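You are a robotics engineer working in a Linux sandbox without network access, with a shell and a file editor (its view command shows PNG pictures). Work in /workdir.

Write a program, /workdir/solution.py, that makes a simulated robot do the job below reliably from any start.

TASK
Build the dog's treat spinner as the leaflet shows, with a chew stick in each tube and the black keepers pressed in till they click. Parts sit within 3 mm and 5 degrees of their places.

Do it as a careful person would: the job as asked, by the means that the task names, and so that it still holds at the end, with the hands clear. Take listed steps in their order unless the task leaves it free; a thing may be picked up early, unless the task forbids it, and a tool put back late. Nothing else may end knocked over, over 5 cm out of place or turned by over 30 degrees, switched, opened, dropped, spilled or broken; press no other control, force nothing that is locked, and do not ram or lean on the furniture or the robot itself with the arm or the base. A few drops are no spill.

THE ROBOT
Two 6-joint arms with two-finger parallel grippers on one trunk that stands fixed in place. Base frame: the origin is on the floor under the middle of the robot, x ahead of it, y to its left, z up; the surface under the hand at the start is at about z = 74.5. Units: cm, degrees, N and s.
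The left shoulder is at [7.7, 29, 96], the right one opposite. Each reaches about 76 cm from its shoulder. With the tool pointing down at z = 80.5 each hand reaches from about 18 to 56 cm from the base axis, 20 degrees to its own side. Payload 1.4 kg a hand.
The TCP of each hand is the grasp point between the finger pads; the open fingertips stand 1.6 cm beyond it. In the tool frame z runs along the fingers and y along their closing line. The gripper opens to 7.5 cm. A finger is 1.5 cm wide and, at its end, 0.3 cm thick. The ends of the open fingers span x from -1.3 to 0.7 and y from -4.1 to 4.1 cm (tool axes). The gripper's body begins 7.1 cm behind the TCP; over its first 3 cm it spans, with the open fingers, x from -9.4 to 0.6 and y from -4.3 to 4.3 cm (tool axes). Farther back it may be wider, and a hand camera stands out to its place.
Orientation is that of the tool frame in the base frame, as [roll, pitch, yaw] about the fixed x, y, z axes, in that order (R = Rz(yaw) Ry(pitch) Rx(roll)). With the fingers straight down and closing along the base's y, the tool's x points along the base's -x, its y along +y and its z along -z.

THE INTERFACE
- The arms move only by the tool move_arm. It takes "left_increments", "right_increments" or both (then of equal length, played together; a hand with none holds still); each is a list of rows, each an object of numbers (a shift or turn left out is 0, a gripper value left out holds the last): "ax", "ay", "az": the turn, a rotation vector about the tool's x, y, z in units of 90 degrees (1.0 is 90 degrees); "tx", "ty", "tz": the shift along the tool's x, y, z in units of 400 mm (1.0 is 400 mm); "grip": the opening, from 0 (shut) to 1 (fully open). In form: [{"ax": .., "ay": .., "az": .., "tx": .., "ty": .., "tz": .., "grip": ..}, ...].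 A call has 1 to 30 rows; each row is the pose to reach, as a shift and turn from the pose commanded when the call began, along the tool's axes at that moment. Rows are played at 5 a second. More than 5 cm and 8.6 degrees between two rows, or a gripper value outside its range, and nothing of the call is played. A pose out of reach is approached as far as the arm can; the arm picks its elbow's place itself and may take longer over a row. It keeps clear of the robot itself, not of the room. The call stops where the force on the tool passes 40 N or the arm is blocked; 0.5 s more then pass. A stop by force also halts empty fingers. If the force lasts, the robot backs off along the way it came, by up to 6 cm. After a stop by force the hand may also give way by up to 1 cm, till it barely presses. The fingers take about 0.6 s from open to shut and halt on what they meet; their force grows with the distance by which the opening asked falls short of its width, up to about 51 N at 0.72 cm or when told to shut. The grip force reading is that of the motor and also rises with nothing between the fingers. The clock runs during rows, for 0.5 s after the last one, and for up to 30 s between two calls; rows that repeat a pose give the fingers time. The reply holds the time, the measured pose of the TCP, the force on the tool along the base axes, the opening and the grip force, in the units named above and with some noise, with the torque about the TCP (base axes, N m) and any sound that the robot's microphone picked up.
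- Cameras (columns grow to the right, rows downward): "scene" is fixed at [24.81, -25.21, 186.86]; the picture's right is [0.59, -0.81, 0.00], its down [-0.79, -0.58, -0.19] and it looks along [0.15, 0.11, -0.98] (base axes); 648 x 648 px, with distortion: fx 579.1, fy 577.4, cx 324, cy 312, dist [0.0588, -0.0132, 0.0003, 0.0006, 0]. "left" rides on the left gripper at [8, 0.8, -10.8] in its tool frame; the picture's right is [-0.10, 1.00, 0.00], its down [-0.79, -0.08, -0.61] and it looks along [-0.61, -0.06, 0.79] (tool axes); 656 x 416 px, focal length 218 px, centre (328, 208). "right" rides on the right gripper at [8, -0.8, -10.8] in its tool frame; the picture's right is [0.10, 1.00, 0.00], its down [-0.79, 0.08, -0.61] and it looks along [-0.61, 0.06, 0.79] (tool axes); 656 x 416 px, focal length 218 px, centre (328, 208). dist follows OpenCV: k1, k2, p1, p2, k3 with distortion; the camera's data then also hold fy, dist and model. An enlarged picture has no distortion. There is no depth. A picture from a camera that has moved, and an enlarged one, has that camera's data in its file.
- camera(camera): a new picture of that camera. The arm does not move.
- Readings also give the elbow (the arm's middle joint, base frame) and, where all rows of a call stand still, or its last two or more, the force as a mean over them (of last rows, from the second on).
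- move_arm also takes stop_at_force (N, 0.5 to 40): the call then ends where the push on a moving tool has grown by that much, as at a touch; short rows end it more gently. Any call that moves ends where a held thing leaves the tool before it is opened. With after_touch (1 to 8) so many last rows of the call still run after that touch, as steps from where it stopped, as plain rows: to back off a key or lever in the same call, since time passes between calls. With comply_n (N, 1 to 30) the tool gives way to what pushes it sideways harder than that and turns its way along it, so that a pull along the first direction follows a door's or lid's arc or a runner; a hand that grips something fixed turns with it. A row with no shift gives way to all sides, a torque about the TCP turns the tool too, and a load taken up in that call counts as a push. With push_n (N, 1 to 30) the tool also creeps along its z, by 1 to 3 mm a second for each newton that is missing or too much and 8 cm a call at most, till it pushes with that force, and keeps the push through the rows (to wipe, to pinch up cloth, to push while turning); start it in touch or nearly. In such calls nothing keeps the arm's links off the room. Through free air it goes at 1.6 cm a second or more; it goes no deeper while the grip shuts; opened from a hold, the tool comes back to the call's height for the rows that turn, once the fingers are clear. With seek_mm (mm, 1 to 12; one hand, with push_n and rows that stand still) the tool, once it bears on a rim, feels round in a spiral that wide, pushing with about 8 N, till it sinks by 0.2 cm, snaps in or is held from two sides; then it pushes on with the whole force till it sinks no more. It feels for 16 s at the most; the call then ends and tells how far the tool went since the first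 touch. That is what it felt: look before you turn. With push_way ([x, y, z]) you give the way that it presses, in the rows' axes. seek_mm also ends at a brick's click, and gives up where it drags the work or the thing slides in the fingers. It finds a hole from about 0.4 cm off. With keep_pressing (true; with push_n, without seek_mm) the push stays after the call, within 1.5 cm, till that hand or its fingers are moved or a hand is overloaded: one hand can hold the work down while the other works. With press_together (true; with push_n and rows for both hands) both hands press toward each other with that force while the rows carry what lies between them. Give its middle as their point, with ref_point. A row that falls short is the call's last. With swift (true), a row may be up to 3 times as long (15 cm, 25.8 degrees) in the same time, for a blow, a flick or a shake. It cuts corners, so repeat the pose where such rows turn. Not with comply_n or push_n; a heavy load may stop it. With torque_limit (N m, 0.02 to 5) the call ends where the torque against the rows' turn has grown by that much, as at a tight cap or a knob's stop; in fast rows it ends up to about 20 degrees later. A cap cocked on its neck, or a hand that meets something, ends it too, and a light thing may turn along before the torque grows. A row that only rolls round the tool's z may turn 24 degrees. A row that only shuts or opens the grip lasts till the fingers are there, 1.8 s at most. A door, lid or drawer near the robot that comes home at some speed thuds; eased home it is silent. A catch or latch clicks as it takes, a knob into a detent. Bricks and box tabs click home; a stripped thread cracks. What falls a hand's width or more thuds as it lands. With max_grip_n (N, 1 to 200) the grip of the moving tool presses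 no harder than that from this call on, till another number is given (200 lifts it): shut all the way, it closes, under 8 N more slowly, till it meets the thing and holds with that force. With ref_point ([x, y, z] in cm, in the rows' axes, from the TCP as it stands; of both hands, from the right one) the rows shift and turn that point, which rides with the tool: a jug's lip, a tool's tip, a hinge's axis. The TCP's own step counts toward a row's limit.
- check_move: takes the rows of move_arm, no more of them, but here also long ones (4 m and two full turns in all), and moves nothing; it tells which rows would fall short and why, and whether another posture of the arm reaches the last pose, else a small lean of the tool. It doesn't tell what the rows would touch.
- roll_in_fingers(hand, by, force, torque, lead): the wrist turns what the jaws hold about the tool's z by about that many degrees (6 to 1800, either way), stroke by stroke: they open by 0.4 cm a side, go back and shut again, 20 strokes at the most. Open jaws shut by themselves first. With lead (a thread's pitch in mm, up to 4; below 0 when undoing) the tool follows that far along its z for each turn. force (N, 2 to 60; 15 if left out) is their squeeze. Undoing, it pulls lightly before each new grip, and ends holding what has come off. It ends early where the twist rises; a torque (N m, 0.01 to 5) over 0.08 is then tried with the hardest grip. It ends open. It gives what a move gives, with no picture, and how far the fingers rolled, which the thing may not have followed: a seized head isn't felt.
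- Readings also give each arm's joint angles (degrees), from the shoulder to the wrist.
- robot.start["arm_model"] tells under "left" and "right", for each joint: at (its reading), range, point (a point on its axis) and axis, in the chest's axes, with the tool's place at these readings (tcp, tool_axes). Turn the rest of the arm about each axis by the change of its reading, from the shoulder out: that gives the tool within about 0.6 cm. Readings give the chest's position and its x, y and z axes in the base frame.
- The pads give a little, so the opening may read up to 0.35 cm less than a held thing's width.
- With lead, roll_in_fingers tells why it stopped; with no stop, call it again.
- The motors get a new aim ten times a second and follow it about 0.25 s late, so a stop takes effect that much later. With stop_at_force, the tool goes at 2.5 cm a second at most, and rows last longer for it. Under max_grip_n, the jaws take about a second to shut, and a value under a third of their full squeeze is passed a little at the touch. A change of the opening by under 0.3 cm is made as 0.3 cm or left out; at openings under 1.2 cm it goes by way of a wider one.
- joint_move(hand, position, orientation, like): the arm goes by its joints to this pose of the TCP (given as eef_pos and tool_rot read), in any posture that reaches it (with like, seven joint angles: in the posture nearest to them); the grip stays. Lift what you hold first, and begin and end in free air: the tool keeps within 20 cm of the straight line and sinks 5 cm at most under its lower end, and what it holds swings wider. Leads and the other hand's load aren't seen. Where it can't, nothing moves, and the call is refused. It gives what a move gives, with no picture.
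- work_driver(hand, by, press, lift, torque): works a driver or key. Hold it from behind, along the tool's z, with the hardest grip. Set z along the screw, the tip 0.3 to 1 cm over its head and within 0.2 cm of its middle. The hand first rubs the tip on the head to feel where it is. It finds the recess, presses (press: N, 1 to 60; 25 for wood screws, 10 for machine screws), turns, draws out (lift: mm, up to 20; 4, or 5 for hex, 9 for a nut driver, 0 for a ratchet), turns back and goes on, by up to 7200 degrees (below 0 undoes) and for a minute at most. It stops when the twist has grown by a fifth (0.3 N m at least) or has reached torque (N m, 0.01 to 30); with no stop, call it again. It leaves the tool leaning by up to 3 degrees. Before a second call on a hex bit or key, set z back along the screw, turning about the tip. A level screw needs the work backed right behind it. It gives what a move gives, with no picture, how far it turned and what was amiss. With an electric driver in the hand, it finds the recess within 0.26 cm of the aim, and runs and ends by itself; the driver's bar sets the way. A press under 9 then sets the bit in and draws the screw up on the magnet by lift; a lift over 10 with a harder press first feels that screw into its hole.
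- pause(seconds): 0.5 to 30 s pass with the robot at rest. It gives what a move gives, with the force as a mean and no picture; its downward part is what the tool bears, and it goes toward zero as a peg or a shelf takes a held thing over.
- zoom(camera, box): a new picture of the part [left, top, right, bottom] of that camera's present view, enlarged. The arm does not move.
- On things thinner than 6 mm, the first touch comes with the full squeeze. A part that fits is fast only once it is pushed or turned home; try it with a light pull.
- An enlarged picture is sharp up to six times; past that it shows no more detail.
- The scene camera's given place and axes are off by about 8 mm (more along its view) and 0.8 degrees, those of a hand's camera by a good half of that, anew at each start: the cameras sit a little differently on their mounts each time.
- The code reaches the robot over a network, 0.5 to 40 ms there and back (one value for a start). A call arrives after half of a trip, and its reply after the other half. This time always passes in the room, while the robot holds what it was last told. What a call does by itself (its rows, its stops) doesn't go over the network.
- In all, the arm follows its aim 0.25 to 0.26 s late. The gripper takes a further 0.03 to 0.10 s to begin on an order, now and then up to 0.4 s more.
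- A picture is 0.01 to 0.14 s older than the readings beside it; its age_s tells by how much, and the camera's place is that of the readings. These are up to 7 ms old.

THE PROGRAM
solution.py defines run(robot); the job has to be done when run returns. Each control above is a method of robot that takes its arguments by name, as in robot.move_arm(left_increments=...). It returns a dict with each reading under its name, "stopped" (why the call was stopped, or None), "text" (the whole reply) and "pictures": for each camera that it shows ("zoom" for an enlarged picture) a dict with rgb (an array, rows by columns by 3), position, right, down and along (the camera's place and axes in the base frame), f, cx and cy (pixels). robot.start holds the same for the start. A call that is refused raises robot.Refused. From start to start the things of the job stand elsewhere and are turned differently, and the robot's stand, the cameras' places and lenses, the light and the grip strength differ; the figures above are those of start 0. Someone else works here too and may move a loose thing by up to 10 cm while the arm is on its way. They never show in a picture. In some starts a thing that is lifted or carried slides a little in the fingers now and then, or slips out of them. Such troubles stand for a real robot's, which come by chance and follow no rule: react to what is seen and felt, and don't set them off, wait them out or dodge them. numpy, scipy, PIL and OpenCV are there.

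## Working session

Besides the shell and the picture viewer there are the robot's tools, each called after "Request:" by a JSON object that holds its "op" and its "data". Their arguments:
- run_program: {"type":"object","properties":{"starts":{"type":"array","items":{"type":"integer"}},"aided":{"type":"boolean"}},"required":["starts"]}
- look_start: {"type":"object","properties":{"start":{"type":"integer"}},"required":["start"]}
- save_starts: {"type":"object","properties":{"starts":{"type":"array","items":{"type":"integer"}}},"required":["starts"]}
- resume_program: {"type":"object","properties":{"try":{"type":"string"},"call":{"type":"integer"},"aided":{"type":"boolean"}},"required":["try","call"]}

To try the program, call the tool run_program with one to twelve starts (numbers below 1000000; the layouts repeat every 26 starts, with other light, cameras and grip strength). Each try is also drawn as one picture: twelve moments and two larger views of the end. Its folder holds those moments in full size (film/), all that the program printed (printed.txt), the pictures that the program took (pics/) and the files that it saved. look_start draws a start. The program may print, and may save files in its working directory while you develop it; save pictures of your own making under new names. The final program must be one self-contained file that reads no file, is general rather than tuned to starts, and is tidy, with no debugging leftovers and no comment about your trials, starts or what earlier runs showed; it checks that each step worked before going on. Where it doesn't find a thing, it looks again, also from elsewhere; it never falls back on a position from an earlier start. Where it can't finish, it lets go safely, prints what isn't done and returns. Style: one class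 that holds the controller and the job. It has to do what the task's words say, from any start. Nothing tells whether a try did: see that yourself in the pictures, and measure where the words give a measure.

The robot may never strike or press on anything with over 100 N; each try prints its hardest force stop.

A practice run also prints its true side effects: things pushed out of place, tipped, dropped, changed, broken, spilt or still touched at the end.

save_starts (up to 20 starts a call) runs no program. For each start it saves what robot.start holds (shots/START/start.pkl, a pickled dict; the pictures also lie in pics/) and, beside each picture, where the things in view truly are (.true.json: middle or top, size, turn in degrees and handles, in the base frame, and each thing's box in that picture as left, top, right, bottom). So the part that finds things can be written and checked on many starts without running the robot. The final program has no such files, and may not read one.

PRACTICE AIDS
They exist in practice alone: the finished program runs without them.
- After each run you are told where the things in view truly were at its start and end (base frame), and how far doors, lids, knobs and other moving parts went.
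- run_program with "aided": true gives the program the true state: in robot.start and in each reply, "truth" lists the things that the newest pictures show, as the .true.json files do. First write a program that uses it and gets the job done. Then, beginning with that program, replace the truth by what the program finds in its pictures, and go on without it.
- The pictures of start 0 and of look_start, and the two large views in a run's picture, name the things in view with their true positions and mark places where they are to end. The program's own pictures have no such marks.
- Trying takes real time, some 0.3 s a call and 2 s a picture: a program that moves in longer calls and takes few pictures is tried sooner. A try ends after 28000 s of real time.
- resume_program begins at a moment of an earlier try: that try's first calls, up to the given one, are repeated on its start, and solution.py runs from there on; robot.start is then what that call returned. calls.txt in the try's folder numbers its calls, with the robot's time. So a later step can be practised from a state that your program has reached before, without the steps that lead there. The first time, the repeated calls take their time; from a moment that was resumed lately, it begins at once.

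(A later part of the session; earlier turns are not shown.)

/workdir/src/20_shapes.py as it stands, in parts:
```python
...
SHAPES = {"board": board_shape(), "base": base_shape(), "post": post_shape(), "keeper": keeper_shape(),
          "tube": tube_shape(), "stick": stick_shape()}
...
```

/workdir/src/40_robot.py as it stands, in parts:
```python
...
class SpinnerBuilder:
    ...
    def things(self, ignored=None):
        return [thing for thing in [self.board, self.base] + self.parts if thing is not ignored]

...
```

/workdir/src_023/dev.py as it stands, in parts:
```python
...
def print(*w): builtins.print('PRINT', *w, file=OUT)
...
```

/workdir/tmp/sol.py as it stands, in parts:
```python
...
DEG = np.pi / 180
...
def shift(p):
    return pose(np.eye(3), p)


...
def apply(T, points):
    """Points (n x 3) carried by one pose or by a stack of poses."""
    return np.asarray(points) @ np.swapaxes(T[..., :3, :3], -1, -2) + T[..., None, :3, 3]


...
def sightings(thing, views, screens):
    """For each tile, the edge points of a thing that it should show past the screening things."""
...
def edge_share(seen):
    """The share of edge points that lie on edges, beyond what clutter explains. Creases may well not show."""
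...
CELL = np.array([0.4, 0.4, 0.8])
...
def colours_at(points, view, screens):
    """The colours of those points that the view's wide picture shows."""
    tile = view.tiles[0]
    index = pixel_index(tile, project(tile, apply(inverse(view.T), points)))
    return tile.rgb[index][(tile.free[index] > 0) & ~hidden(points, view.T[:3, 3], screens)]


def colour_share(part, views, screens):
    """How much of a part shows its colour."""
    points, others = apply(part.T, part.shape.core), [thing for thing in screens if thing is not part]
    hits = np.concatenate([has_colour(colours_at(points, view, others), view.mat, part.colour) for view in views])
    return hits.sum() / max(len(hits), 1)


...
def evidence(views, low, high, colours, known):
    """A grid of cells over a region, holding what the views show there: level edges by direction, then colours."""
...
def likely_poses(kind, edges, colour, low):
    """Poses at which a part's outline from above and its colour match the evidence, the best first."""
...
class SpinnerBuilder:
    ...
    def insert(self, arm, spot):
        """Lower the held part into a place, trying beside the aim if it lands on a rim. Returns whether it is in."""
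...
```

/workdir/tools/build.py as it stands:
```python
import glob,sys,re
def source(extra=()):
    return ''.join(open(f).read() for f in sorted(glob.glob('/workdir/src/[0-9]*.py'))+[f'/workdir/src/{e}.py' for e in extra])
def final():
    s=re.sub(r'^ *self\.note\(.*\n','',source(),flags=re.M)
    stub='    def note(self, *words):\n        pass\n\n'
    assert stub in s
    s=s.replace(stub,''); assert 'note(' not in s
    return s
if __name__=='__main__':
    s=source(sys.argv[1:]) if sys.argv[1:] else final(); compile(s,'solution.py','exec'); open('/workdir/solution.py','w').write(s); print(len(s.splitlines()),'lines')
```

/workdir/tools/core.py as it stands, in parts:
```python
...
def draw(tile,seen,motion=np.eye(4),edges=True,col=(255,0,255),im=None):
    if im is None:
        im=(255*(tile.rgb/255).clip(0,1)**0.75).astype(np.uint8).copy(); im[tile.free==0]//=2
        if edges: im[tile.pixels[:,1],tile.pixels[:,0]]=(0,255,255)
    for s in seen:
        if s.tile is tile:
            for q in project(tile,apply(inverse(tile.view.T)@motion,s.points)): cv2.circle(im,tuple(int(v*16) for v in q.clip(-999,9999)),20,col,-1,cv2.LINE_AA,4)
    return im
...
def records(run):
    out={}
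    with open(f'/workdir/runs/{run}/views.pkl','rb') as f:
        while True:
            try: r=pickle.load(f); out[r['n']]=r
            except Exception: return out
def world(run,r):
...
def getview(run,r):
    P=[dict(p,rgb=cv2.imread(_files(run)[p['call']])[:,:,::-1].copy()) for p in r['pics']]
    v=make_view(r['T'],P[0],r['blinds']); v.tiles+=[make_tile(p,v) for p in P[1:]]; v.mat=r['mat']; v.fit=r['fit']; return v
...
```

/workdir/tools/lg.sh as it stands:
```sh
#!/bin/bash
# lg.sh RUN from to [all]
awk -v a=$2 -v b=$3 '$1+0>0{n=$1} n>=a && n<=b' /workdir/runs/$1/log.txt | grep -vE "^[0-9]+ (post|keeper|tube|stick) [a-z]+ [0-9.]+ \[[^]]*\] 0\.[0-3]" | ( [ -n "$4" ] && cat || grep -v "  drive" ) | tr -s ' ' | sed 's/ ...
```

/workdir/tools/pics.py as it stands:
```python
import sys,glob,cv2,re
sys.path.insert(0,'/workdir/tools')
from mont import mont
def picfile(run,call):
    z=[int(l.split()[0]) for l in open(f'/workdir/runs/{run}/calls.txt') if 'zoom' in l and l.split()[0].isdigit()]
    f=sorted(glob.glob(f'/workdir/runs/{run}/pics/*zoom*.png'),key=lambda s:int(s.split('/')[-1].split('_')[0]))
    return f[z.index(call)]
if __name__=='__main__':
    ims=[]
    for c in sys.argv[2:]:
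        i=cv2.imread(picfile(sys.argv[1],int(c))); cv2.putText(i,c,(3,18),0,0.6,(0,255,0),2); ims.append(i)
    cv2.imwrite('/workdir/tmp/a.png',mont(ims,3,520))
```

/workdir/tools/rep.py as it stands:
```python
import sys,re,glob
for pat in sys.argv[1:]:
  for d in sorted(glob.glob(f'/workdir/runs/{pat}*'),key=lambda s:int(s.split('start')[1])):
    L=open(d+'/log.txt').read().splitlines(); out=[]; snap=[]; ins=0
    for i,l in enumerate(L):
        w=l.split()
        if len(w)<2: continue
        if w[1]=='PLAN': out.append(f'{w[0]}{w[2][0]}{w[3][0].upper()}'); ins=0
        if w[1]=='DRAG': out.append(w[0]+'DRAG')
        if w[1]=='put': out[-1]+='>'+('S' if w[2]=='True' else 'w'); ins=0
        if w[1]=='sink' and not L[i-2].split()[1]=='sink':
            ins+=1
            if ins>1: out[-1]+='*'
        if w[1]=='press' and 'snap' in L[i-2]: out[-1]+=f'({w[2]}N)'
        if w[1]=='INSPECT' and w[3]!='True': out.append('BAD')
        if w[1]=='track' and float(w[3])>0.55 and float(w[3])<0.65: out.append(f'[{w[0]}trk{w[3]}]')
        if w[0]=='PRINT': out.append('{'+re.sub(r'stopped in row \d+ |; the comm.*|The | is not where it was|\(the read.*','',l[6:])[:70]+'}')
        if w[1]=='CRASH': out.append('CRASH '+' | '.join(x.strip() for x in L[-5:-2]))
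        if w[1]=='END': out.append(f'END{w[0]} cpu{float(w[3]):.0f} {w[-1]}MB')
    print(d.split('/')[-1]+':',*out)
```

```bash
cd /workdir && python3 tools/rep.py 024; for r in runs/024*; do echo $r; grep PRINT $r/log.txt; grep swing $r/log.txt | tail -12 | awk '{gsub(/[\[\]]/," "); printf "%s ", $8}'; echo; done
```

```text
024_start105: 42pR>S {Stopped: (right hand): the held thing left the tool} {post.} 66pR>S 98pL>S 132pL>w 154pL>S 186pL>w 208pL {Stopped: (left hand): the held thing left the tool} {post.} 227pL>w 249pL>S 279tR>w {Stopped: (right hand): the held thing left the tool} {tube.} 301tR>w {Stopped: (right hand): the held thing left the tool} {tube.} 323tR>w 345tL>S 379tR>S 413tR>w 436tR>S 469kR>S(14N) 514kL>S(14N) 553kL>w 575kL>S(14N) 614kL>S(14N) 649sL>S 696sR>S [731trk0.61] 739sR>S {spinner is built.} END823 cpu86 660MB
024_start106: [84trk0.59] 84pL>w 106pR>S 139pL>w 167pL>S 204pL {post.} 217pL>w 244pL>S 288DRAG 304pL>w 331pL>S 363tR>w 386tL>w 408tL>S 441tR>S 475tR>S 509kL {keeper.} 563kL>w 585kR>w 608kR>S(14N) 643kL>w 665kL>w 689kL>S(17N) 729kL>w 751kL>w 775kL>S(17N) 821kL>w 843kL>w 866kL>w 890kL>S(17N) 926sL>S 974sR>S 1020sR>S [1060trk0.63] {spinner is built.} END1103 cpu230 851MB
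024_start107: 85pL>S* 128pL>S 159pL>S 199pL>w 220pL>S 251tR>w 273tL>S 306tR>S 424tR>S 458kL>w 479kL>w 504kL {keeper.} 516kL [519trk0.56]>S(17N) 553kL>w 576kL>S(17N) 623kL>w 644kL>S(14N) 680kL>w 703kL>S(14N) 740sL>S 781sL>S [823trk0.63] 831sR>S [908trk0.63] {spinner is built.} END917 cpu128 759MB
024_start108: 84pR>S 116pL>w 144pL>S 176pL>w 198pL>S 228pL>w 249pL>S 281tR>S 315tR>S 349tR>S 383kR>S(14N) 419kL>w 442kL>w 469kL>S(17N) 506kL>w 529kL>S(14N) 567kL>S(14N) 605sL>S {Stopped: (left hand): the held thing left the tool} {stick.} 627sR>S 670sR>S 724sR>w 756sR>S {spinner is built.} END835 cpu98 857MB
024_start109: 42pR {Stopped: there is no clear way} 48pR>S 78pL>S 111pL>S 142pL>S 174tR>w 197tL>S 232tR>S 266tR>S 299kR>S(14N) 341kL>w 363kL>w 388kL>S(14N) 424kL {keeper.} 438kR>w 461kL>S(14N) 502kL>w 524kL>S(14N) 560sR>S 614sR 630sR>S 683sR>S 727sR>S {spinner is built.} END816 cpu84 648MB
runs/024_start105
PRINT Stopped: stopped in row 6 (right hand): the held thing left the tool; the commanded pose is now the measured one
PRINT The post is not where it was.
PRINT Stopped: stopped in row 4 (left hand): the held thing left the tool; the commanded pose is now the measured one
PRINT The post is not where it was.
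PRINT Stopped: stopped in row 6 (right hand): the held thing left the tool; the commanded pose is now the measured one
PRINT The tube is not where it was.
PRINT Stopped: stopped in row 6 (right hand): the held thing left the tool; the commanded pose is now the measured one
PRINT The tube is not where it was.
PRINT The spinner is built.
-2. -2.11 -2.22 -2.14 -0.8 -0.8 -0.78 -0.81 -0.87 -1.08 -0.61 -1. 
runs/024_start106
PRINT The post is not where it was.
PRINT The keeper is not where it was.
PRINT The spinner is built.
-2.05 -2.07 -2.1 -2.09 -0.99 -1.02 -1. -1.03 -0.46 -0.46 -0.44 -0.46 
runs/024_start107
PRINT The keeper is not where it was.
PRINT The spinner is built.
-0.9 -0.74 -0.76 -0.74 -1.53 -1.58 -1.38 -1.38 -1.38 -1.38 -1.41 -1.44 
runs/024_start108
PRINT Stopped: stopped in row 11 (left hand): the held thing left the tool; the commanded pose is now the measured one
PRINT The stick is not where it was.
PRINT The spinner is built.
-0.12 -0.06 -0.1 -0.1 -0.64 -0.7 -0.64 -0.64 0.04 0.02 0.02 0.03 
runs/024_start109
PRINT Stopped: there is no clear way
PRINT The keeper is not where it was.
PRINT The spinner is built.
-0.17 -0.22 -0.3 -0.27 -0.26 -0.28 -0.31 -0.33 0.11 -0.24 0.02 -0.42 
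```

View /workdir/runs/024_start106/film.png

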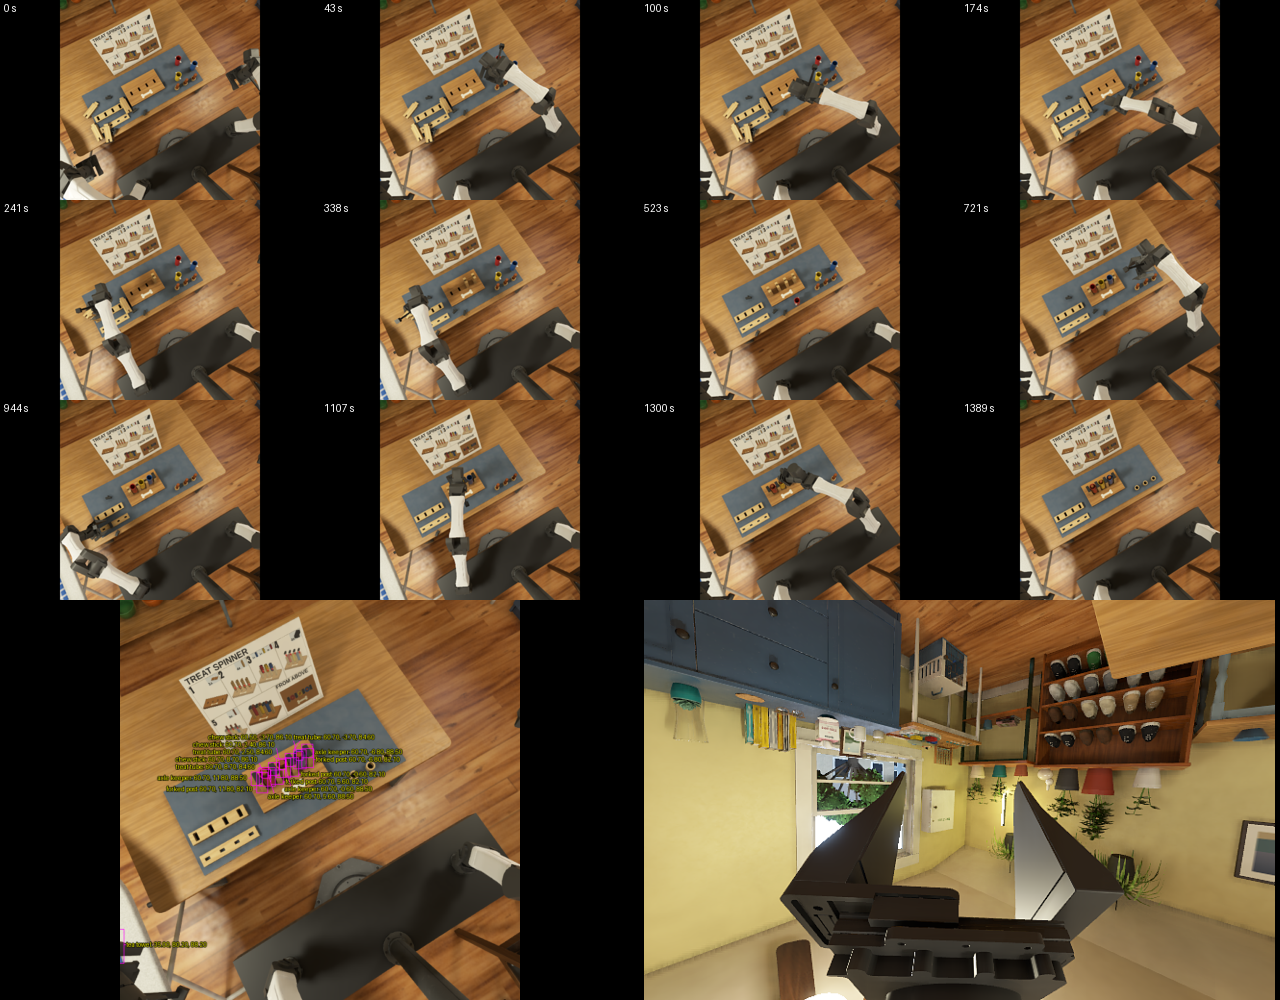

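```bash
cd /workdir && bash tools/lg.sh 024_start105 42 66 1 | cut -c1-210; echo; bash tools/lg.sh 024_start105 208 227 1| cut -c1-210; echo;  bash tools/lg.sh 024_start105 279 345 1| cut -c1-210
```

```text
42 post wood [-15.2 -5. 0.8] 0.93 [-15.54 -4.83 0.89] [-0. 1. -0.01]
42 post wood [4. 37.4 0.8] 0.86 [4.16 37.54 0.87] [0.01 1. -0.01]
42 post wood [-14. 25. 2.4] 0.91 [-14.04 24.85 1.88] [-0. 1. -0.]
42 post wood [-2. 16.6 1.6] 0.92 [-2.14 16.69 1.71] [-0.46 0.89 -0.01]
42 tube red [0. -40.6 4.] 0.92 [-0.21 -40.72 4.67] [0. -0. 1.]
42 tube yellow [-6.4 -25. 4.8] 0.93 [-6.63 -25.14 4.77] [-0.01 0. 1.]
42 tube blue [-9.6 -47.8 0.8] 0.83 [-9.49 -47.8 1.13] [0.87 0.49 -0.05]
42 keeper black [-12.4 15.8 0.8] 0.85 [-12.35 15.89 0.79] [0.01 1. 0.02]
42 keeper black [1.6 31.8 0.8] 0.89 [1.6 31.71 0.91] [-0.04 1. 0.01]
42 keeper black [-16. 33.8 0.8] 0.26 [-16.22 33.84 0.34] [-0.09 0.15 0.98]
42 keeper black [-16.4 34.2 0.8] 0.87 [-16.57 34.12 0.95] [-0.01 1. -0.01]
42 keeper black [-14.4 42.2 0.] 0.79 [-14.11 42.64 0.4] [-0.13 -0.95 0.28]
42 stick brown [-12.4 -35. 4.8] 0.9 [-12.53 -35.07 4.82] [0. -0.01 1.]
42 stick brown [-12.4 -21. 4.8] 0.95 [-12.51 -21.05 4.7] [0.01 0. 1.]
42 stick brown [-12.4 -28.2 4.8] 0.93 [-12.5 -27.99 4.77] [0.01 0.01 1.]
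42 PLAN post right 4.5 4.0 [-15.54 -4.83 0.89] z [0.71 -0.29 -0.64] x [-0.59 0.24 -0.77] [[0. 0.4 0.]]
43 drive r 28 t66 [-16.34 -4.55 5.47] err [-0.15 -0.02 0.07 -0.09 0.22 -0.08] F [0.3 0.6 1.]
45 track post 0.91 [0.06 -0.05 -0.02 -0.05 -0.07 -0.1]
46 drive r 2 t67 [-16.28 -4.72 5.28] err [-0.06 -0.13 -0.13 -0.15 0.6 0.24] F [0.6 1.6 -0.8]
47 drive r 4 t69 [-16.25 -4.46 2.08] err [-0.02 0.12 0.18 0.12 0.25 0.18] F [-0.2 1.2 0.6]
48 grip 0 3.9 55.0 F [-0.6 0.1 0.8]
49 drive r 4 t71 [-16.38 -4.65 5.28] err [-0.16 -0.06 -0.12 -0.2 0.18 0.24] F [-0.6 -0.5 -2.8]
51 hold [0.87 0.88] 0.9 [0.04 -0.01 0.14 0.2 -0.06 0.21]
51 put True [0.01 -9.31 6.8] [0. 0. 1.] tool z [0. 0.64 -0.77]
52 EXTRA stopped in row 6 (right hand): the held thing left the tool; the commanded pose is now the measured one
PRINT Stopped: stopped in row 6 (right hand): the held thing left the tool; the commanded pose is now the measured one
PRINT The post is not where it was.
54 drive r 4 t76 [-15.1 -3.89 11.88] err [0.06 -0.12 -0.06 -0.11 0.08 -0.04] F [-0.9 -0.3 -0.9]
55 drive r 1 t76 [-15.08 -3.97 12.29] err [-0.02 0.07 0.13 -0.14 -0.19 -0.02] F [1. 2.7 -0.5]
56 drive r 13 t80 [-16.83 -8.51 24.53] err [0.13 -0.1 -0.26 0.16 -0.1 0.01] F [0.2 1.3 -1.2]
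59 drive r 19 t85 [-18.94 -55.03 40.08] err [0.11 0.11 0.04 0.3 -0.01 0.13] F [0.2 -0.6 -0.9]
60 drive l 27 t90 [-15.43 -2.37 27.34] err [0.05 -0.07 0.34 -0.55 0.18 0.34] F [-1.6 1.9 -1.8]
63 drive l 27 t97 [-19.21 50.56 40.8] err [0.2 -0.01 -0.05 -0.42 0.29 0.14] F [1.3 1.5 2.6]
64 drive r 18 t101 [-8.5 -13.75 22.55] err [-0.12 -0.02 0.02 -0.03 -0.39 0.04] F [-1.5 0.1 0.2]
66 post wood [-0. -9.3 6.8] 0.0 [-0.22 -8.87 7.25] [-0.12 -0.36 0.93]
66 post wood [-15. -3.2 0.8] 0.88 [-14.98 -3.26 0.82] [0.01 1. -0.01]
66 PLAN post right 4.6 4.0 [-14.98 -3.26 0.82] z [0.61 -0.24 -0.76] x [-0.71 0.27 -0.65] [[0. 0.4 0.]]

208 track post 0.82 [0.07 -0.03 -0.05 0.24 -0.05 0.36]
208 PLAN post left 4.7 4.0 [-5.36 10.53 3.1] z [0.32 0.57 -0.76] x [-0.37 -0.66 -0.65] [[0. 0.4 0.]]
209 drive l 15 t283 [-5.58 9.88 7.93] err [0.07 -0.14 0.13 -0.53 -0.2 0.02] F [-0.1 0.3 0.6]
211 track post 0.89 [0.03 0.06 -0.03 0.04 0.19 -0.04]
212 drive l 2 t284 [-5.6 9.89 7.82] err [0.05 -0.13 0.09 -0.04 -0.17 0.2] F [-0.5 1.9 -1.5]
213 drive l 4 t286 [-5.66 10. 4.33] err [-0. -0.02 0.09 -0.09 -0.06 -0.14] F [-0.4 0.2 0.1]
214 grip 0 3.91 54.6 F [0.1 -0.2 2.4]
215 EXTRA stopped in row 4 (left hand): the held thing left the tool; the commanded pose is now the measured one
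PRINT Stopped: stopped in row 4 (left hand): the held thing left the tool; the commanded pose is now the measured one
PRINT The post is not where it was.
217 drive l 3 t291 [-5.61 10.11 10.29] err [-0.02 0.04 -0.18 0.04 0.07 0.06] F [-0.2 0. -1.4]
218 drive l 9 t294 [-9.18 7.96 14.6] err [0.11 -0.03 0.07 0.17 -0.37 0.15] F [-1.9 2.6 -0.9]
219 drive l 18 t298 [-11.37 4.52 25.39] err [0. 0.05 0.13 0.22 -0.21 -0.08] F [-1. 1.3 -0.9]
222 drive l 8 t300 [-4.73 10.89 26.94] err [-0.12 0.06 -0.01 0.09 0.16 0.] F [1.5 -1. 0.3]
225 drive l 8 t303 [-7.3 -1.26 24.68] err [-0.21 -0.21 0.17 -0.26 -0.05 -0.] F [1.4 -2.4 1.4]
227 track keeper 0.9 [0.03 0.02 0.08 0.34 -0.47 -0.36]
227 post wood [-4.5 9.8 3.2] 0.93 [-4.43 9.83 3.14] [0. 1. -0.01]
227 PLAN post left 8.5 4.0 [-4.43 9.83 3.14] z [0. 0.01 -1.] x [-0.45 -0.89 -0.01] [[0. 0.4 0.]]

279 track post 0.92 [-0.01 -0.03 -0.01 -0.16 0.12 0.13]
279 INSPECT post True [0.97 0.92] [-0.01 -0.03 -0.01 -0.16 0.12 0.13]
279 PLAN tube right 8.3 3.8 [-0.21 -40.72 4.67] z [0.59 0.26 -0.76] x [-0.7 -0.3 -0.65] [[0. 0. 0.]]
280 drive l 17 t367 [-19.22 50.74 41.] err [0.16 0.17 0.07 -0.36 -0.2 0.13] F [-0.2 -0.8 -2.1]
281 drive r 20 t372 [-0.93 -40.9 8.85] err [-0.13 0.08 -0.07 0.3 -0.17 0.02] F [-0.5 -0.8 1.4]
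283 track tube 0.89 [0.11 0.03 0.12 0.23 -0.72 0.2]
284 drive r 2 t373 [-0.83 -40.87 8.9] err [-0.14 0.1 -0.14 0.44 0.17 -0.03] F [-1.7 0.1 -0.2]
285 drive r 4 t375 [-0.76 -40.87 5.45] err [-0.06 0.09 -0.09 0.44 0.17 -0.02] F [0.5 0.6 0.8]
286 grip 0 3.65 26.4 F [-0.5 -0.2 0.9]
287 drive r 4 t378 [-0.84 -40.91 8.71] err [-0.14 0.05 -0.32 0.34 0.21 -0.14] F [0.3 0.4 -1.1]
289 hold [0.9 0.81] 0.87 [-0.16 -0.01 -0.23 0.61 -0.59 -0.28]
289 put False [-14.5 -2. 4.75] [0. 0. 1.] tool z [0.61 0.17 -0.77]
290 EXTRA stopped in row 6 (right hand): the held thing left the tool; the commanded pose is now the measured one
PRINT Stopped: stopped in row 6 (right hand): the held thing left the tool; the commanded pose is now the measured one
PRINT The tube is not where it was.
292 drive r 3 t383 [2.1 -35.52 18.24] err [0.01 0.11 -0.1 0.04 -0.09 0.1] F [-1.8 -0.1 -0.7]
293 drive r 19 t388 [-4.86 -30.61 23.59] err [0.11 -0.08 -0.03 0.15 -0.02 -0.46] F [-0.2 0.3 -0.7]
296 drive r 7 t390 [1.73 -25.57 22.59] err [-0.15 -0.07 -0.04 -0.05 -0.08 -0.11] F [-3.8 -2.3 -0.6]
299 drive r 7 t392 [3.01 -35.78 24.6] err [0.14 0.02 0.01 -0.24 0.15 -0.13] F [2.1 0.3 1.8]
301 track tube 0.91 [0.02 0.06 0.04 0.31 0.45 0.48]
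301 track tube 0.82 [-0.02 -0.05 -0.02 -0.46 0.81 -0.23]
301 tube red [1.6 -47.2 0.8] 0.75 [1.37 -47.08 1.05] [-0.99 -0.17 0.02]
301 PLAN tube right 8.9 3.8 [1.37 -47.08 1.05] z [0.31 0.33 -0.89] x [-0.15 0.94 0.3] [[0. 0. 4.]]
303 drive r 38 t404 [0.04 -51.34 5.44] err [0.02 -0.03 0.01 -0.28 0.22 0.16] F [-1. 2.1 -0.1]
305 track tube 0.82 [-0.03 -0.04 0.1 -0.51 0.59 -0.62]
306 drive r 2 t405 [-0.03 -51.43 5.51] err [0.05 0.07 0.04 0.2 -0.03 0.15] F [-0.6 -0.2 0.6]
307 drive r 4 t407 [1.09 -51.57 2.31] err [-0.06 -0.12 0.13 0.18 -0.03 0.04] F [-3.4 2.4 1.3]
308 grip 0 3.71 25.9 F [1. -1.9 1.4]
309 drive r 4 t410 [0.05 -51.65 5.4] err [0.11 -0.14 -0.06 0.16 -0.17 0.09] F [3.6 -1.9 -0.9]
311 hold [0.86 0.] 0.75 [0.16 0.13 0.36 0.45 2.02 1.47]
311 put False [-14.5 7. 4.75] [0. 0. 1.] tool z [0.82 0.48 -0.31]
312 EXTRA stopped in row 6 (right hand): the held thing left the tool; the commanded pose is now the measured one
PRINT Stopped: stopped in row 6 (right hand): the held thing left the tool; the commanded pose is now the measured one
PRINT The tube is not where it was.
314 drive r 4 t415 [1.63 -50.23 12.99] err [0.03 0.03 -0.1 -0.01 0.19 0.03] F [2.2 -2.1 -0.8]
315 drive r 9 t418 [-2.62 -51.08 24.11] err [-0.15 0.12 -0.09 0.07 -0.08 0.23] F [2.8 -2.1 0.6]
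318 drive r 8 t420 [3.01 -44.96 25.17] err [0.09 -0.14 0.12 0.25 -0.26 0.2] F [5.1 -2.3 1.4]
321 drive r 7 t423 [1.4 -56.16 22.94] err [0.04 0.08 0.2 -0.28 -0.04 -0.06] F [-4.7 3.7 -2.6]
323 track tube 0.81 [0.04 0.03 0.03 -0.62 0.5 0.2]
323 tube red [0.3 -51.2 0.8] 0.86 [0.13 -51.05 1.04] [-0.88 0.47 0.02]
323 PLAN tube right 9.1 3.8 [0.13 -51.05 1.04] z [0.21 0.17 -0.96] x [-0.14 0.98 0.15] [[0. 0. 4.]]
324 drive r 15 t429 [-0.67 -55.26 5.45] err [-0.13 0. -0.01 0.24 0.03 -0.39] F [1.1 -1.1 0.1]
326 track tube 0.81 [0.12 0.01 0.11 0.09 -0.02 -0.13]
327 drive r 2 t430 [-0.34 -55.38 5.74] err [0.04 -0.1 0.14 -0.02 -0.12 -0.14] F [-1.2 0.1 0.3]
328 drive r 4 t432 [0.45 -55.23 2.25] err [0.02 -0.04 0.05 -0.02 -0.12 -0.04] F [-3.2 1.5 0.7]
329 grip 0 3.64 26.2 F [0.3 -0.4 0.4]
330 drive r 4 t435 [-0.37 -55.23 5.4] err [0.01 0.04 -0.2 0.14 0.06 0.02] F [0.1 -1. -1.1]
332 hold [0.78 0.] 0.79 [0.02 0.02 -0. 0.07 -0.95 0.41]
332 put False [-5.52 -1.48 6.95] [0. 0. 1.] tool z [0.85 0.49 -0.19]
334 drive r 39 t445 [-6.71 -2.03 14.06] err [-0.35 -0.17 -0.14 -0.06 0.45 -0.02] F [-1.3 -0.1 -0.3]
336 hold [0.89 0.95] 0.81 [-0. -0. 0.02 0.27 -0.06 -0.2]
337 drive r 6 t447 [-6.28 -2.06 11.61] err [0.07 -0.11 -0.13 -0.49 0.72 -0.18] F [-1.4 -1.3 1.1]
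339 hold [0.91 0.95] 0.81 [0. -0. 0.02 0.25 -0.4 0.02]
340 drive r 2 t448 [-6.34 -2.05 11.47] err [-0.02 -0.09 -0.09 -0.46 0.51 -0.2] F [0.2 0.5 -1.3]
341 drive r 1 t449 [-6.44 -1.99 11.31] err [-0.13 -0.02 0.05 -0.32 0.34 -0.21] F [-1.2 0.6 1.5]
341 sink 0.08 0 [-0.15 -0.06 0.12] [-1.2 0.6 1.5]
342 grip 5.74 5.74 0.0 F [-0.8 -0.3 0.1]
343 drive r 4 t452 [-6.43 -1.99 15.01] err [-0. -0.02 0.17 0.43 -0.47 -0.02] F [0.6 0.1 -1.7]
345 track tube 0.83 [-0.24 -0.24 -0.15 0. 0.4 -1.14]
345 PLAN tube left 4.3 3.8 [-5.91 -1.79 6.93] z [0.33 -0.37 -0.87] x [-0.6 0.62 -0.5] [[0. 0. 3.]]
```

```bash
cd /workdir && bash tools/lg.sh 024_start107 306 424 | cut -c1-170
```

```text
306 track tube 0.84 [0.09 0.05 -0.05 -0.17 -0.8 -0.67]
306 INSPECT tube True [0.9 0.91] [0.09 0.05 -0.05 -0.17 -0.8 -0.67]
306 PLAN tube right 5.1 3.8 [0.19 -23.72 4.78] z [0.32 -0.39 -0.87] x [-0.56 0.66 -0.5] [[0. 0. 3.]]
310 track tube 0.87 [0.03 0.09 0.08 -0.62 -0.73 -0.26]
313 grip 0 3.62 28.1 F [0.1 0.1 1.5]
316 hold [0.92 0.] 0.82 [0.14 -0.01 0.02 -0.18 -0.53 -0.38]
316 put True [-0.02 -0.02 9.3] [0. 0. 1.] tool z [0.13 0.47 -0.87]
320 hold [0.9 0.92] 0.82 [-0.01 -0.01 -0. 0.1 -0.12 0.1]
325 hold [0.96 0.91] 0.74 [0.02 0.02 0.03 -0.18 0.51 -0.2]
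327 sink 1.55 0 [-0.02 -0.16 1.42] [2.3 2.3 -0.1]
328 sink 1.12 0 [-0.06 -0.1 1.11] [1.9 1. 0.2]
329 sink 0.7 0 [-0.03 -0.12 0.69] [0.8 1.3 -0.6]
330 sink 0.28 0 [-0.1 -0.05 0.26] [-3.5 -3. -0.3]
331 sink -0.15 0 [-0.05 -0.07 0.09] [-0.5 -0.8 0.8]
332 sink 0.04 0 [-0.03 -0.02 0.18] [-2.7 -1.2 -0.3]
335 hold [0.96 0.91] 0.7 [0.02 0.01 -0.01 0.06 0.49 -0.13]
335 in [0.01 -0.08 0.22 -0.38 -0.03 0.05]
336 grip 5.720000000000001 5.73 0.1 F [2.1 2.2 0.3]
341 track tube 0.81 [0.08 -0.07 0.02 -0.04 -0.67 0.17]
341 INSPECT tube True [0.97 0.9] [0.08 -0.07 0.02 -0.04 -0.67 0.17]
383 track keeper 0.74 [-0.07 0. 0.03 0.51 -0.14 1.15]
383 track keeper 0.82 [-0. 0. 0.02 0.55 0.1 -0.37]
383 track keeper 0.84 [-0.01 0.01 -0.01 -0.32 0.57 0.45]
383 track keeper 0.78 [-0.07 0.03 -0.08 0.48 -0.51 -1.35]
383 track stick 0.92 [0.02 0. 0. 0.18 -0.24 -0.02]
383 track stick 0.92 [0.02 0.01 -0. 0.05 -0.05 0.05]
383 track stick 0.93 [-0.03 0.01 -0. 0.09 0.11 -0.04]
383 tube blue [-12.6 23. 0.8] 0.02 [-12.59 23.01 1.22] [-1. -0.04 0.06]
383 tube blue [-12.6 35. 0.8] 0.02 [-12.56 34.72 1.39] [-1. 0.03 -0.06]
383 tube blue [-13.4 -40.6 4.8] 0.16 [-12.96 -40.61 5.17] [-0.93 0.07 0.36]
383 tube blue [-8.2 34.6 1.6] 0.06 [-8.58 34.85 1.22] [-1. 0.04 -0.]
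383 tube blue [-4.2 34.6 3.2] 0.06 [-4.39 34.54 2.83] [-0.99 0.14 -0.01]
383 tube blue [-4.2 31.8 3.2] 0.06 [-4.43 31.84 2.91] [-0.99 0.12 -0.]
383 tube blue [-4.2 26.6 3.2] 0.03 [-4.41 26.62 2.72] [-0.97 -0.25 -0.04]
383 tube blue [-11. -40.2 6.4] 0.13 [-10.95 -40.33 5.88] [-0.98 0.05 0.17]
383 tube blue [-8.2 28.2 1.6] 0.07 [-8.58 28.17 1.25] [-1. 0.08 0.01]
383 tube blue [-12.6 31.8 0.8] 0.02 [-12.54 31.64 1.03] [-0.99 -0.01 -0.13]
383 tube blue [-8.2 24.2 0.8] 0.06 [-8.59 24.12 1.24] [-1. -0.07 -0.]
383 tube blue [-12.6 26.6 0.8] 0.02 [-12.6 25.77 1.1] [-1. 0.01 0.05]
383 tube blue [-11. -44.6 4.8] 0.16 [-11.1 -44.63 5.35] [-0.94 0.01 0.33]
383 tube blue [-3.4 -1.1 18.4] 0.04 [-2.99 -1.26 18.5] [0.06 -0.01 1.]
383 tube blue [-0.6 1.3 17.6] 0.06 [-1.21 1.27 17.08] [-0.96 0.26 -0.07]
383 tube blue [-3. 2.1 18.4] 0.02 [-2.73 1.51 18.58] [-0.25 0.1 -0.96]
383 tube blue [-1.8 -1.9 16.8] 0.05 [-1.83 -2.2 17.53] [-0.96 -0.24 0.13]
424 track keeper 0.82 [-0.03 0.01 0.03 -0.52 0.24 0.89]
424 track keeper 0.9 [0. 0. -0.01 -0.05 0.04 -0.44]
424 track keeper 0.76 [0.06 -0.01 0.02 0.18 0.97 0.58]
424 track stick 0.89 [0.01 -0.01 0. 0.08 -0.05 -0.08]
424 track stick 0.94 [0.03 0.02 0. 0.22 -0.27 -0.02]
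424 track stick 0.94 [0.08 -0.01 0.03 -0.08 -0.39 0.12]
424 tube blue [-12.2 -43. 4.] 0.9 [-12.15 -42.94 3.98] [0. 0.01 1.]
424 PLAN tube right 4.3 3.8 [-12.15 -42.94 3.98] z [0.42 0.26 -0.87] x [-0.74 -0.45 -0.49] [[0. 0. 3.]]
```

```bash
cd /workdir && grep "tube blue" runs/024_start107/log.txt | head -28 | cut -c1-120; cat > tmp/q.py <<'E'
import sys; sys.path.insert(0,'tools')
from core import *
np.set_printoptions(precision=2,suppress=True,linewidth=200)
run='024_start107'; R=records(run); ims=[]
for n,r in R.items():
    if (n<=85 or 341<n<=424) and r['arm']=='right':
        b,arm=world(run,r); v=getview(run,r)
        p=Record(kind='tube',colour='blue',shape=SHAPES['tube'],T=shift([-12.15,-42.94,3.98]),seat=None)
        if np.linalg.norm((v.T-p.T)[:2,3])>25: continue
        print(n,v.T[:3,3],np.array(v.fit),v.mat,'col',colour_share(p,[v],b.things()),np.median(colours_at(apply(p.T,p.shape.core),v,b.things()),0), edge_share(sightings(p,[v],b.things())))
        ims.append(cv2.resize(draw(v.tiles[0],sightings(p,[v],b.things()),edges=False),None,fx=.6,fy=.6))
while len(ims)%4: ims.append(ims[0]*0)
cv2.imwrite('tmp/a.png',np.vstack([np.hstack(ims[i:i+4]) for i in range(0,len(ims),4)])[:,:,::-1])
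E
python3 tmp/q.py
```

```text
43 tube blue [  0.  -23.8   4.8] 0.22 [  0.14 -23.71   4.96] [-0.  0. -1.]
43 tube blue [-8.4 24.2  0.8] 0.0 [-8.37 24.74  0.94] [-0.97  0.09 -0.24]
43 tube blue [-8.4 26.2  0.8] 0.09 [-8.16 25.74  1.83] [-1.    0.08 -0.02]
43 tube blue [-12.8 -39.8   5.6] 0.16 [-12.77 -39.52   5.48] [-0.98  0.22  0.01]
43 tube blue [-8.4 22.2  0.8] 0.01 [-8.49 22.92  0.87] [-0.98 -0.11  0.14]
43 tube blue [-8.4 20.2  0.8] 0.03 [-8.15 20.15  1.36] [-0.99 -0.03 -0.16]
43 tube blue [-14.8 -39.4   0.8] 0.0 [-15.09 -38.25  -0.19] [-0.96 -0.19 -0.19]
43 tube blue [-12.4  21.    0.8] 0.04 [-12.6   22.27   0.78] [-0.99 -0.16 -0.03]
43 tube blue [-14.8 -42.6   5.6] 0.13 [-15.39 -42.92   5.82] [-0.84  0.18  0.51]
43 tube blue [-14.8 -36.2   0.8] 0.0 [-15.14 -35.04  -0.53] [-1.   -0.02 -0.03]
43 tube blue [18.  -7.4  1.6] 0.01 [18.73 -6.87  0.11] [-1.   -0.02 -0.01]
43 tube blue [-4.  20.2  1.6] 0.0 [-3.67 20.2   1.23] [-0.99  0.07 -0.08]
43 tube blue [-10.8 -39.8   6.4] 0.11 [-11.31 -40.03   7.11] [-0.97  0.23 -0.03]
85 tube blue [ -9.8 -41.4   8.8] 0.22 [-10.32 -41.66   8.62] [-0.01  0.16  0.99]
85 tube blue [-8.2 23.   1.6] 0.1 [-8.07 23.49  1.78] [-1.    0.03 -0.01]
85 tube blue [-8.2 25.8  1.6] 0.04 [-8.16 25.48  1.51] [-0.99  0.06 -0.08]
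85 tube blue [-3.8 19.8  3.2] 0.02 [-3.59 19.71  3.15] [-0.97  0.17 -0.15]
85 tube blue [20.2 23.8  1.6] 0.08 [20.72 23.72  1.29] [-0.98  0.14  0.16]
85 tube blue [18.6 -6.2  0.8] 0.0 [18.81 -6.84  0.2 ] [-0.99 -0.02 -0.1 ]
85 tube blue [-8.2 21.   1.6] 0.08 [-8.13 22.46  1.64] [-1.   -0.05 -0.02]
85 tube blue [20.6 14.2  1.6] 0.06 [20.73 14.28  1.87] [-0.96  0.28 -0.01]
85 tube blue [18.6 -8.6  0.8] 0.0 [18.86 -8.51  0.2 ] [-0.99 -0.05 -0.11]
85 tube blue [-3.4 21.8  4.8] 0.07 [-3.47 21.75  4.48] [-0.97 -0.15  0.19]
85 tube blue [18.6 -4.2  0.8] 0.03 [18.63 -4.12  0.3 ] [-0.99 -0.13  0.04]
85 tube blue [22.2 23.4  2.4] 0.09 [22.2  23.68  2.08] [-0.98  0.1   0.17]
85 tube blue [17.4 26.6  6.4] 0.07 [17.12 26.59  7.3 ] [-0.99  0.05  0.11]
199 tube blue [-8.6 33.6  2.4] 0.07 [-8.67 33.52  2.13] [-1.   -0.03 -0.  ]
199 tube blue [-8.6 29.6  2.4] 0.07 [-8.69 29.77  2.21] [-1.    0.07 -0.01]
37 [  1.49 -23.8   38.81] [0.88 0.92] [85.82 91.8  96.01] col 0.0 [nan nan nan] 0.0
40 [ -9.61 -36.13  38.81] [0.87 0.  ] [ 93.76  99.32 104.8 ] col 0.75 [36.24 46.14 72.38] 0.5543869360642126
43 [ -2.37 -47.62  36.99] [0.79 0.  ] [ 93.76  99.32 104.8 ] col 0.5394736842105263 [70.5  69.7  77.26] 0.6569876749529976
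82 [  1.18 -35.75  38.73] [0.94 0.89] [ 88.6   95.83 102.9 ] col 0.5197368421052632 [58.2  66.86 72.52] 0.7117583603020498
85 [  8.25 -45.67  37.19] [0.81 0.  ] [ 88.6   95.83 102.9 ] col 0.352112676056338 [58.72 67.22 85.76] 0.7394511655355562
377 [ -6.82 -24.16  38.87] [0.93 0.9 ] [ 85.17  94.36 101.59] col 0.5 [42.58 54.   77.01] 0.6644647367398484
380 [-18.96 -36.03  38.55] [0.93 0.  ] [ 85.17  94.36 101.59] col 0.6710526315789473 [42.26 56.89 74.05] 0.6821837679746527
383 [ -8.9  -47.66  37.48] [0.8 0. ] [ 85.17  94.36 101.59] col 0.7236842105263158 [19.2  33.99 53.82] 0.6963516881939723
421 [ -7.06 -36.04  39.25] [0.92 0.  ] [ 93.4  103.26 111.4 ] col 0.6037735849056604 [49.28 61.7  91.47] 0.759392486011191
424 [  1.43 -47.34  36.34] [0.82 0.  ] [ 93.4  103.26 111.4 ] col 0.3618421052631579 [59.87 64.09 83.64] 0.6890002087246921
numpy/_core/fromnumeric.py:3860: RuntimeWarning: Mean of empty slice.
  return _methods._mean(a, axis=axis, dtype=dtype,
numpy/_core/_methods.py:136: RuntimeWarning: invalid value encountered in divide
  ret = um.true_divide(
```

View /workdir/tmp/a.png

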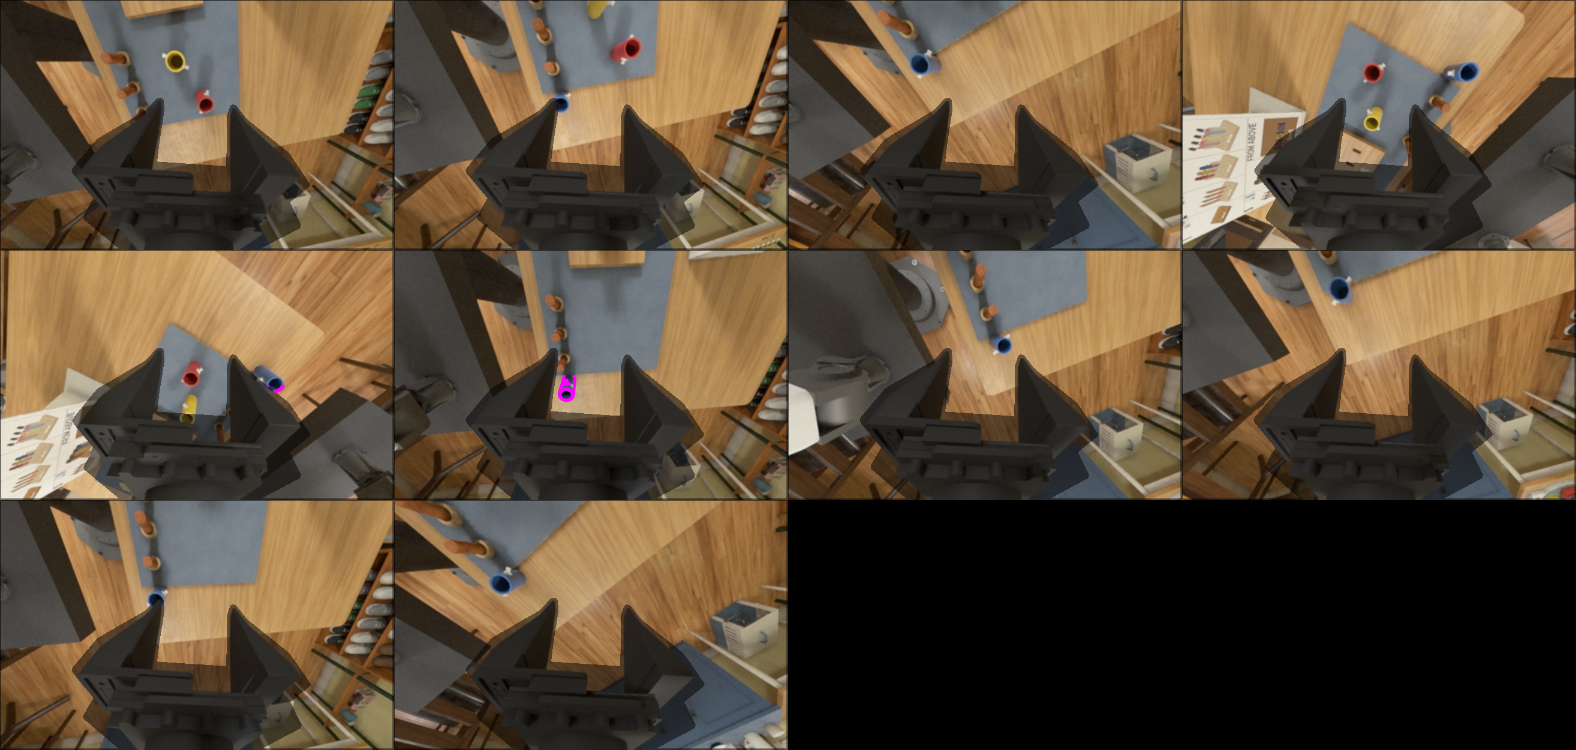

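```bash
cd /workdir && cat > tmp/q.py <<'E'
import sys; sys.path.insert(0,'tools')
from core import *
import sol
np.set_printoptions(precision=2,suppress=True,linewidth=200)
run='024_start107'; R=records(run)
for (a,c),x in (((0,43),-4),((43,85),7),((341,383),-13),((383,424),-1)):
    rs=[r for n,r in R.items() if a<n<=c and any(r['fit'])]
    b,arm=world(run,rs[-1]); views=[getview(run,r) for r in rs]
    low,high=np.r_[x-24,-67,-1.6],np.r_[x+29,65,16]
    L=evidence(views,low,high,['blue'],b.things())
    out=[]
    for k,T in enumerate(likely_poses('tube',L[:12],L[12],low)):
        if np.linalg.norm(T[:2,3]-(-12.15,-42.94))<4: print('  ',k,T[:3,3],T[2,:3])
        if k>200: break
    print('n',k)
    for z in (4.0,):
        p=Record(shape=SHAPES['tube'],T=shift([-12.15,-42.94,z])); core=apply(p.T,p.shape.core)
        i,j,kk=np.rint((core-low)/CELL).astype(int).T
        a_=np.arange(12)*30*DEG; 
        for rad in (1.9,1.54):
            P=p.T[:3,3]+np.c_[rad*np.cos(a_),rad*np.sin(a_),np.full(12,4.75)]; ii,jj,k2=np.rint((P-low)/CELL).astype(int).T
            bins=np.rint((a_+np.pi/2)*12/np.pi).astype(int)%12
            print(rad,L[bins,k2,ii,jj])
        print('colour',L[12][kk,i,j].mean()/200)
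E
python3 tmp/q.py
```

```text
   0 [-12.4 -43.    3.2] [ 0.  0. -1.]
   9 [-12.8 -39.8   5.6] [-1.  0.  0.]
   20 [-14.8 -42.6   5.6] [-0.98  0.    0.21]
   27 [-10.8 -39.8   6.4] [-0.98  0.    0.21]
   29 [-10.  -45.    7.2] [-0.98  0.    0.21]
   34 [-11.2 -41.    9.6] [ 0.  0. -1.]
   39 [-10.  -43.    5.6] [-0.98  0.    0.21]
n 39
1.9 [131 130 144 163 112 162 162 127 103 111 155 130]
1.54 [124 156 136 159  98 140 148 127 171 128 146 144]
colour 0.5368092105263158
   0 [ -9.8 -41.4   8.8] [0. 0. 1.]
   15 [ -9.8 -41.4   6.4] [-0.98  0.    0.21]
   18 [-10.2 -45.4   8. ] [-0.98  0.    0.21]
n 33
1.9 [149 154 162  34 139  95  95 136 174  99 157 147]
1.54 [140  77 127 153 129 154 128 138 138 130 119  99]
colour 0.434078947368421
   0 [-12.2 -43.    3.2] [ 0.  0. -1.]
   4 [-13.4 -40.6   4.8] [-0.98  0.    0.21]
   9 [-11.  -40.2   6.4] [-0.98  0.    0.21]
   14 [-11.  -44.6   4.8] [-0.98  0.    0.21]
   25 [-15.4 -42.2   5.6] [-0.98  0.    0.21]
   29 [ -9.4 -42.6   4.8] [-0.98  0.    0.21]
n 33
1.9 [165 149 141 151 149 133 110 156 166 102 167 145]
1.54 [161 111 105 170 135 143 146 171 169 118 161 164]
colour 0.5957236842105263
   0 [-12.2 -43.    4. ] [0. 0. 1.]
   10 [-11.4 -39.8   8. ] [-0.98  0.    0.21]
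   18 [-15.4 -42.6   8. ] [-0.98  0.    0.21]
   23 [-10.2 -43.    7.2] [0. 0. 1.]
   30 [-13.4 -45.8   8. ] [-0.98  0.    0.21]
n 44
1.9 [170 145 146 160 135 155 100 162 141 113 130 144]
1.54 [149 121 114 165 129 171 121 144 138 105 149 109]
colour 0.3935197368421053
```

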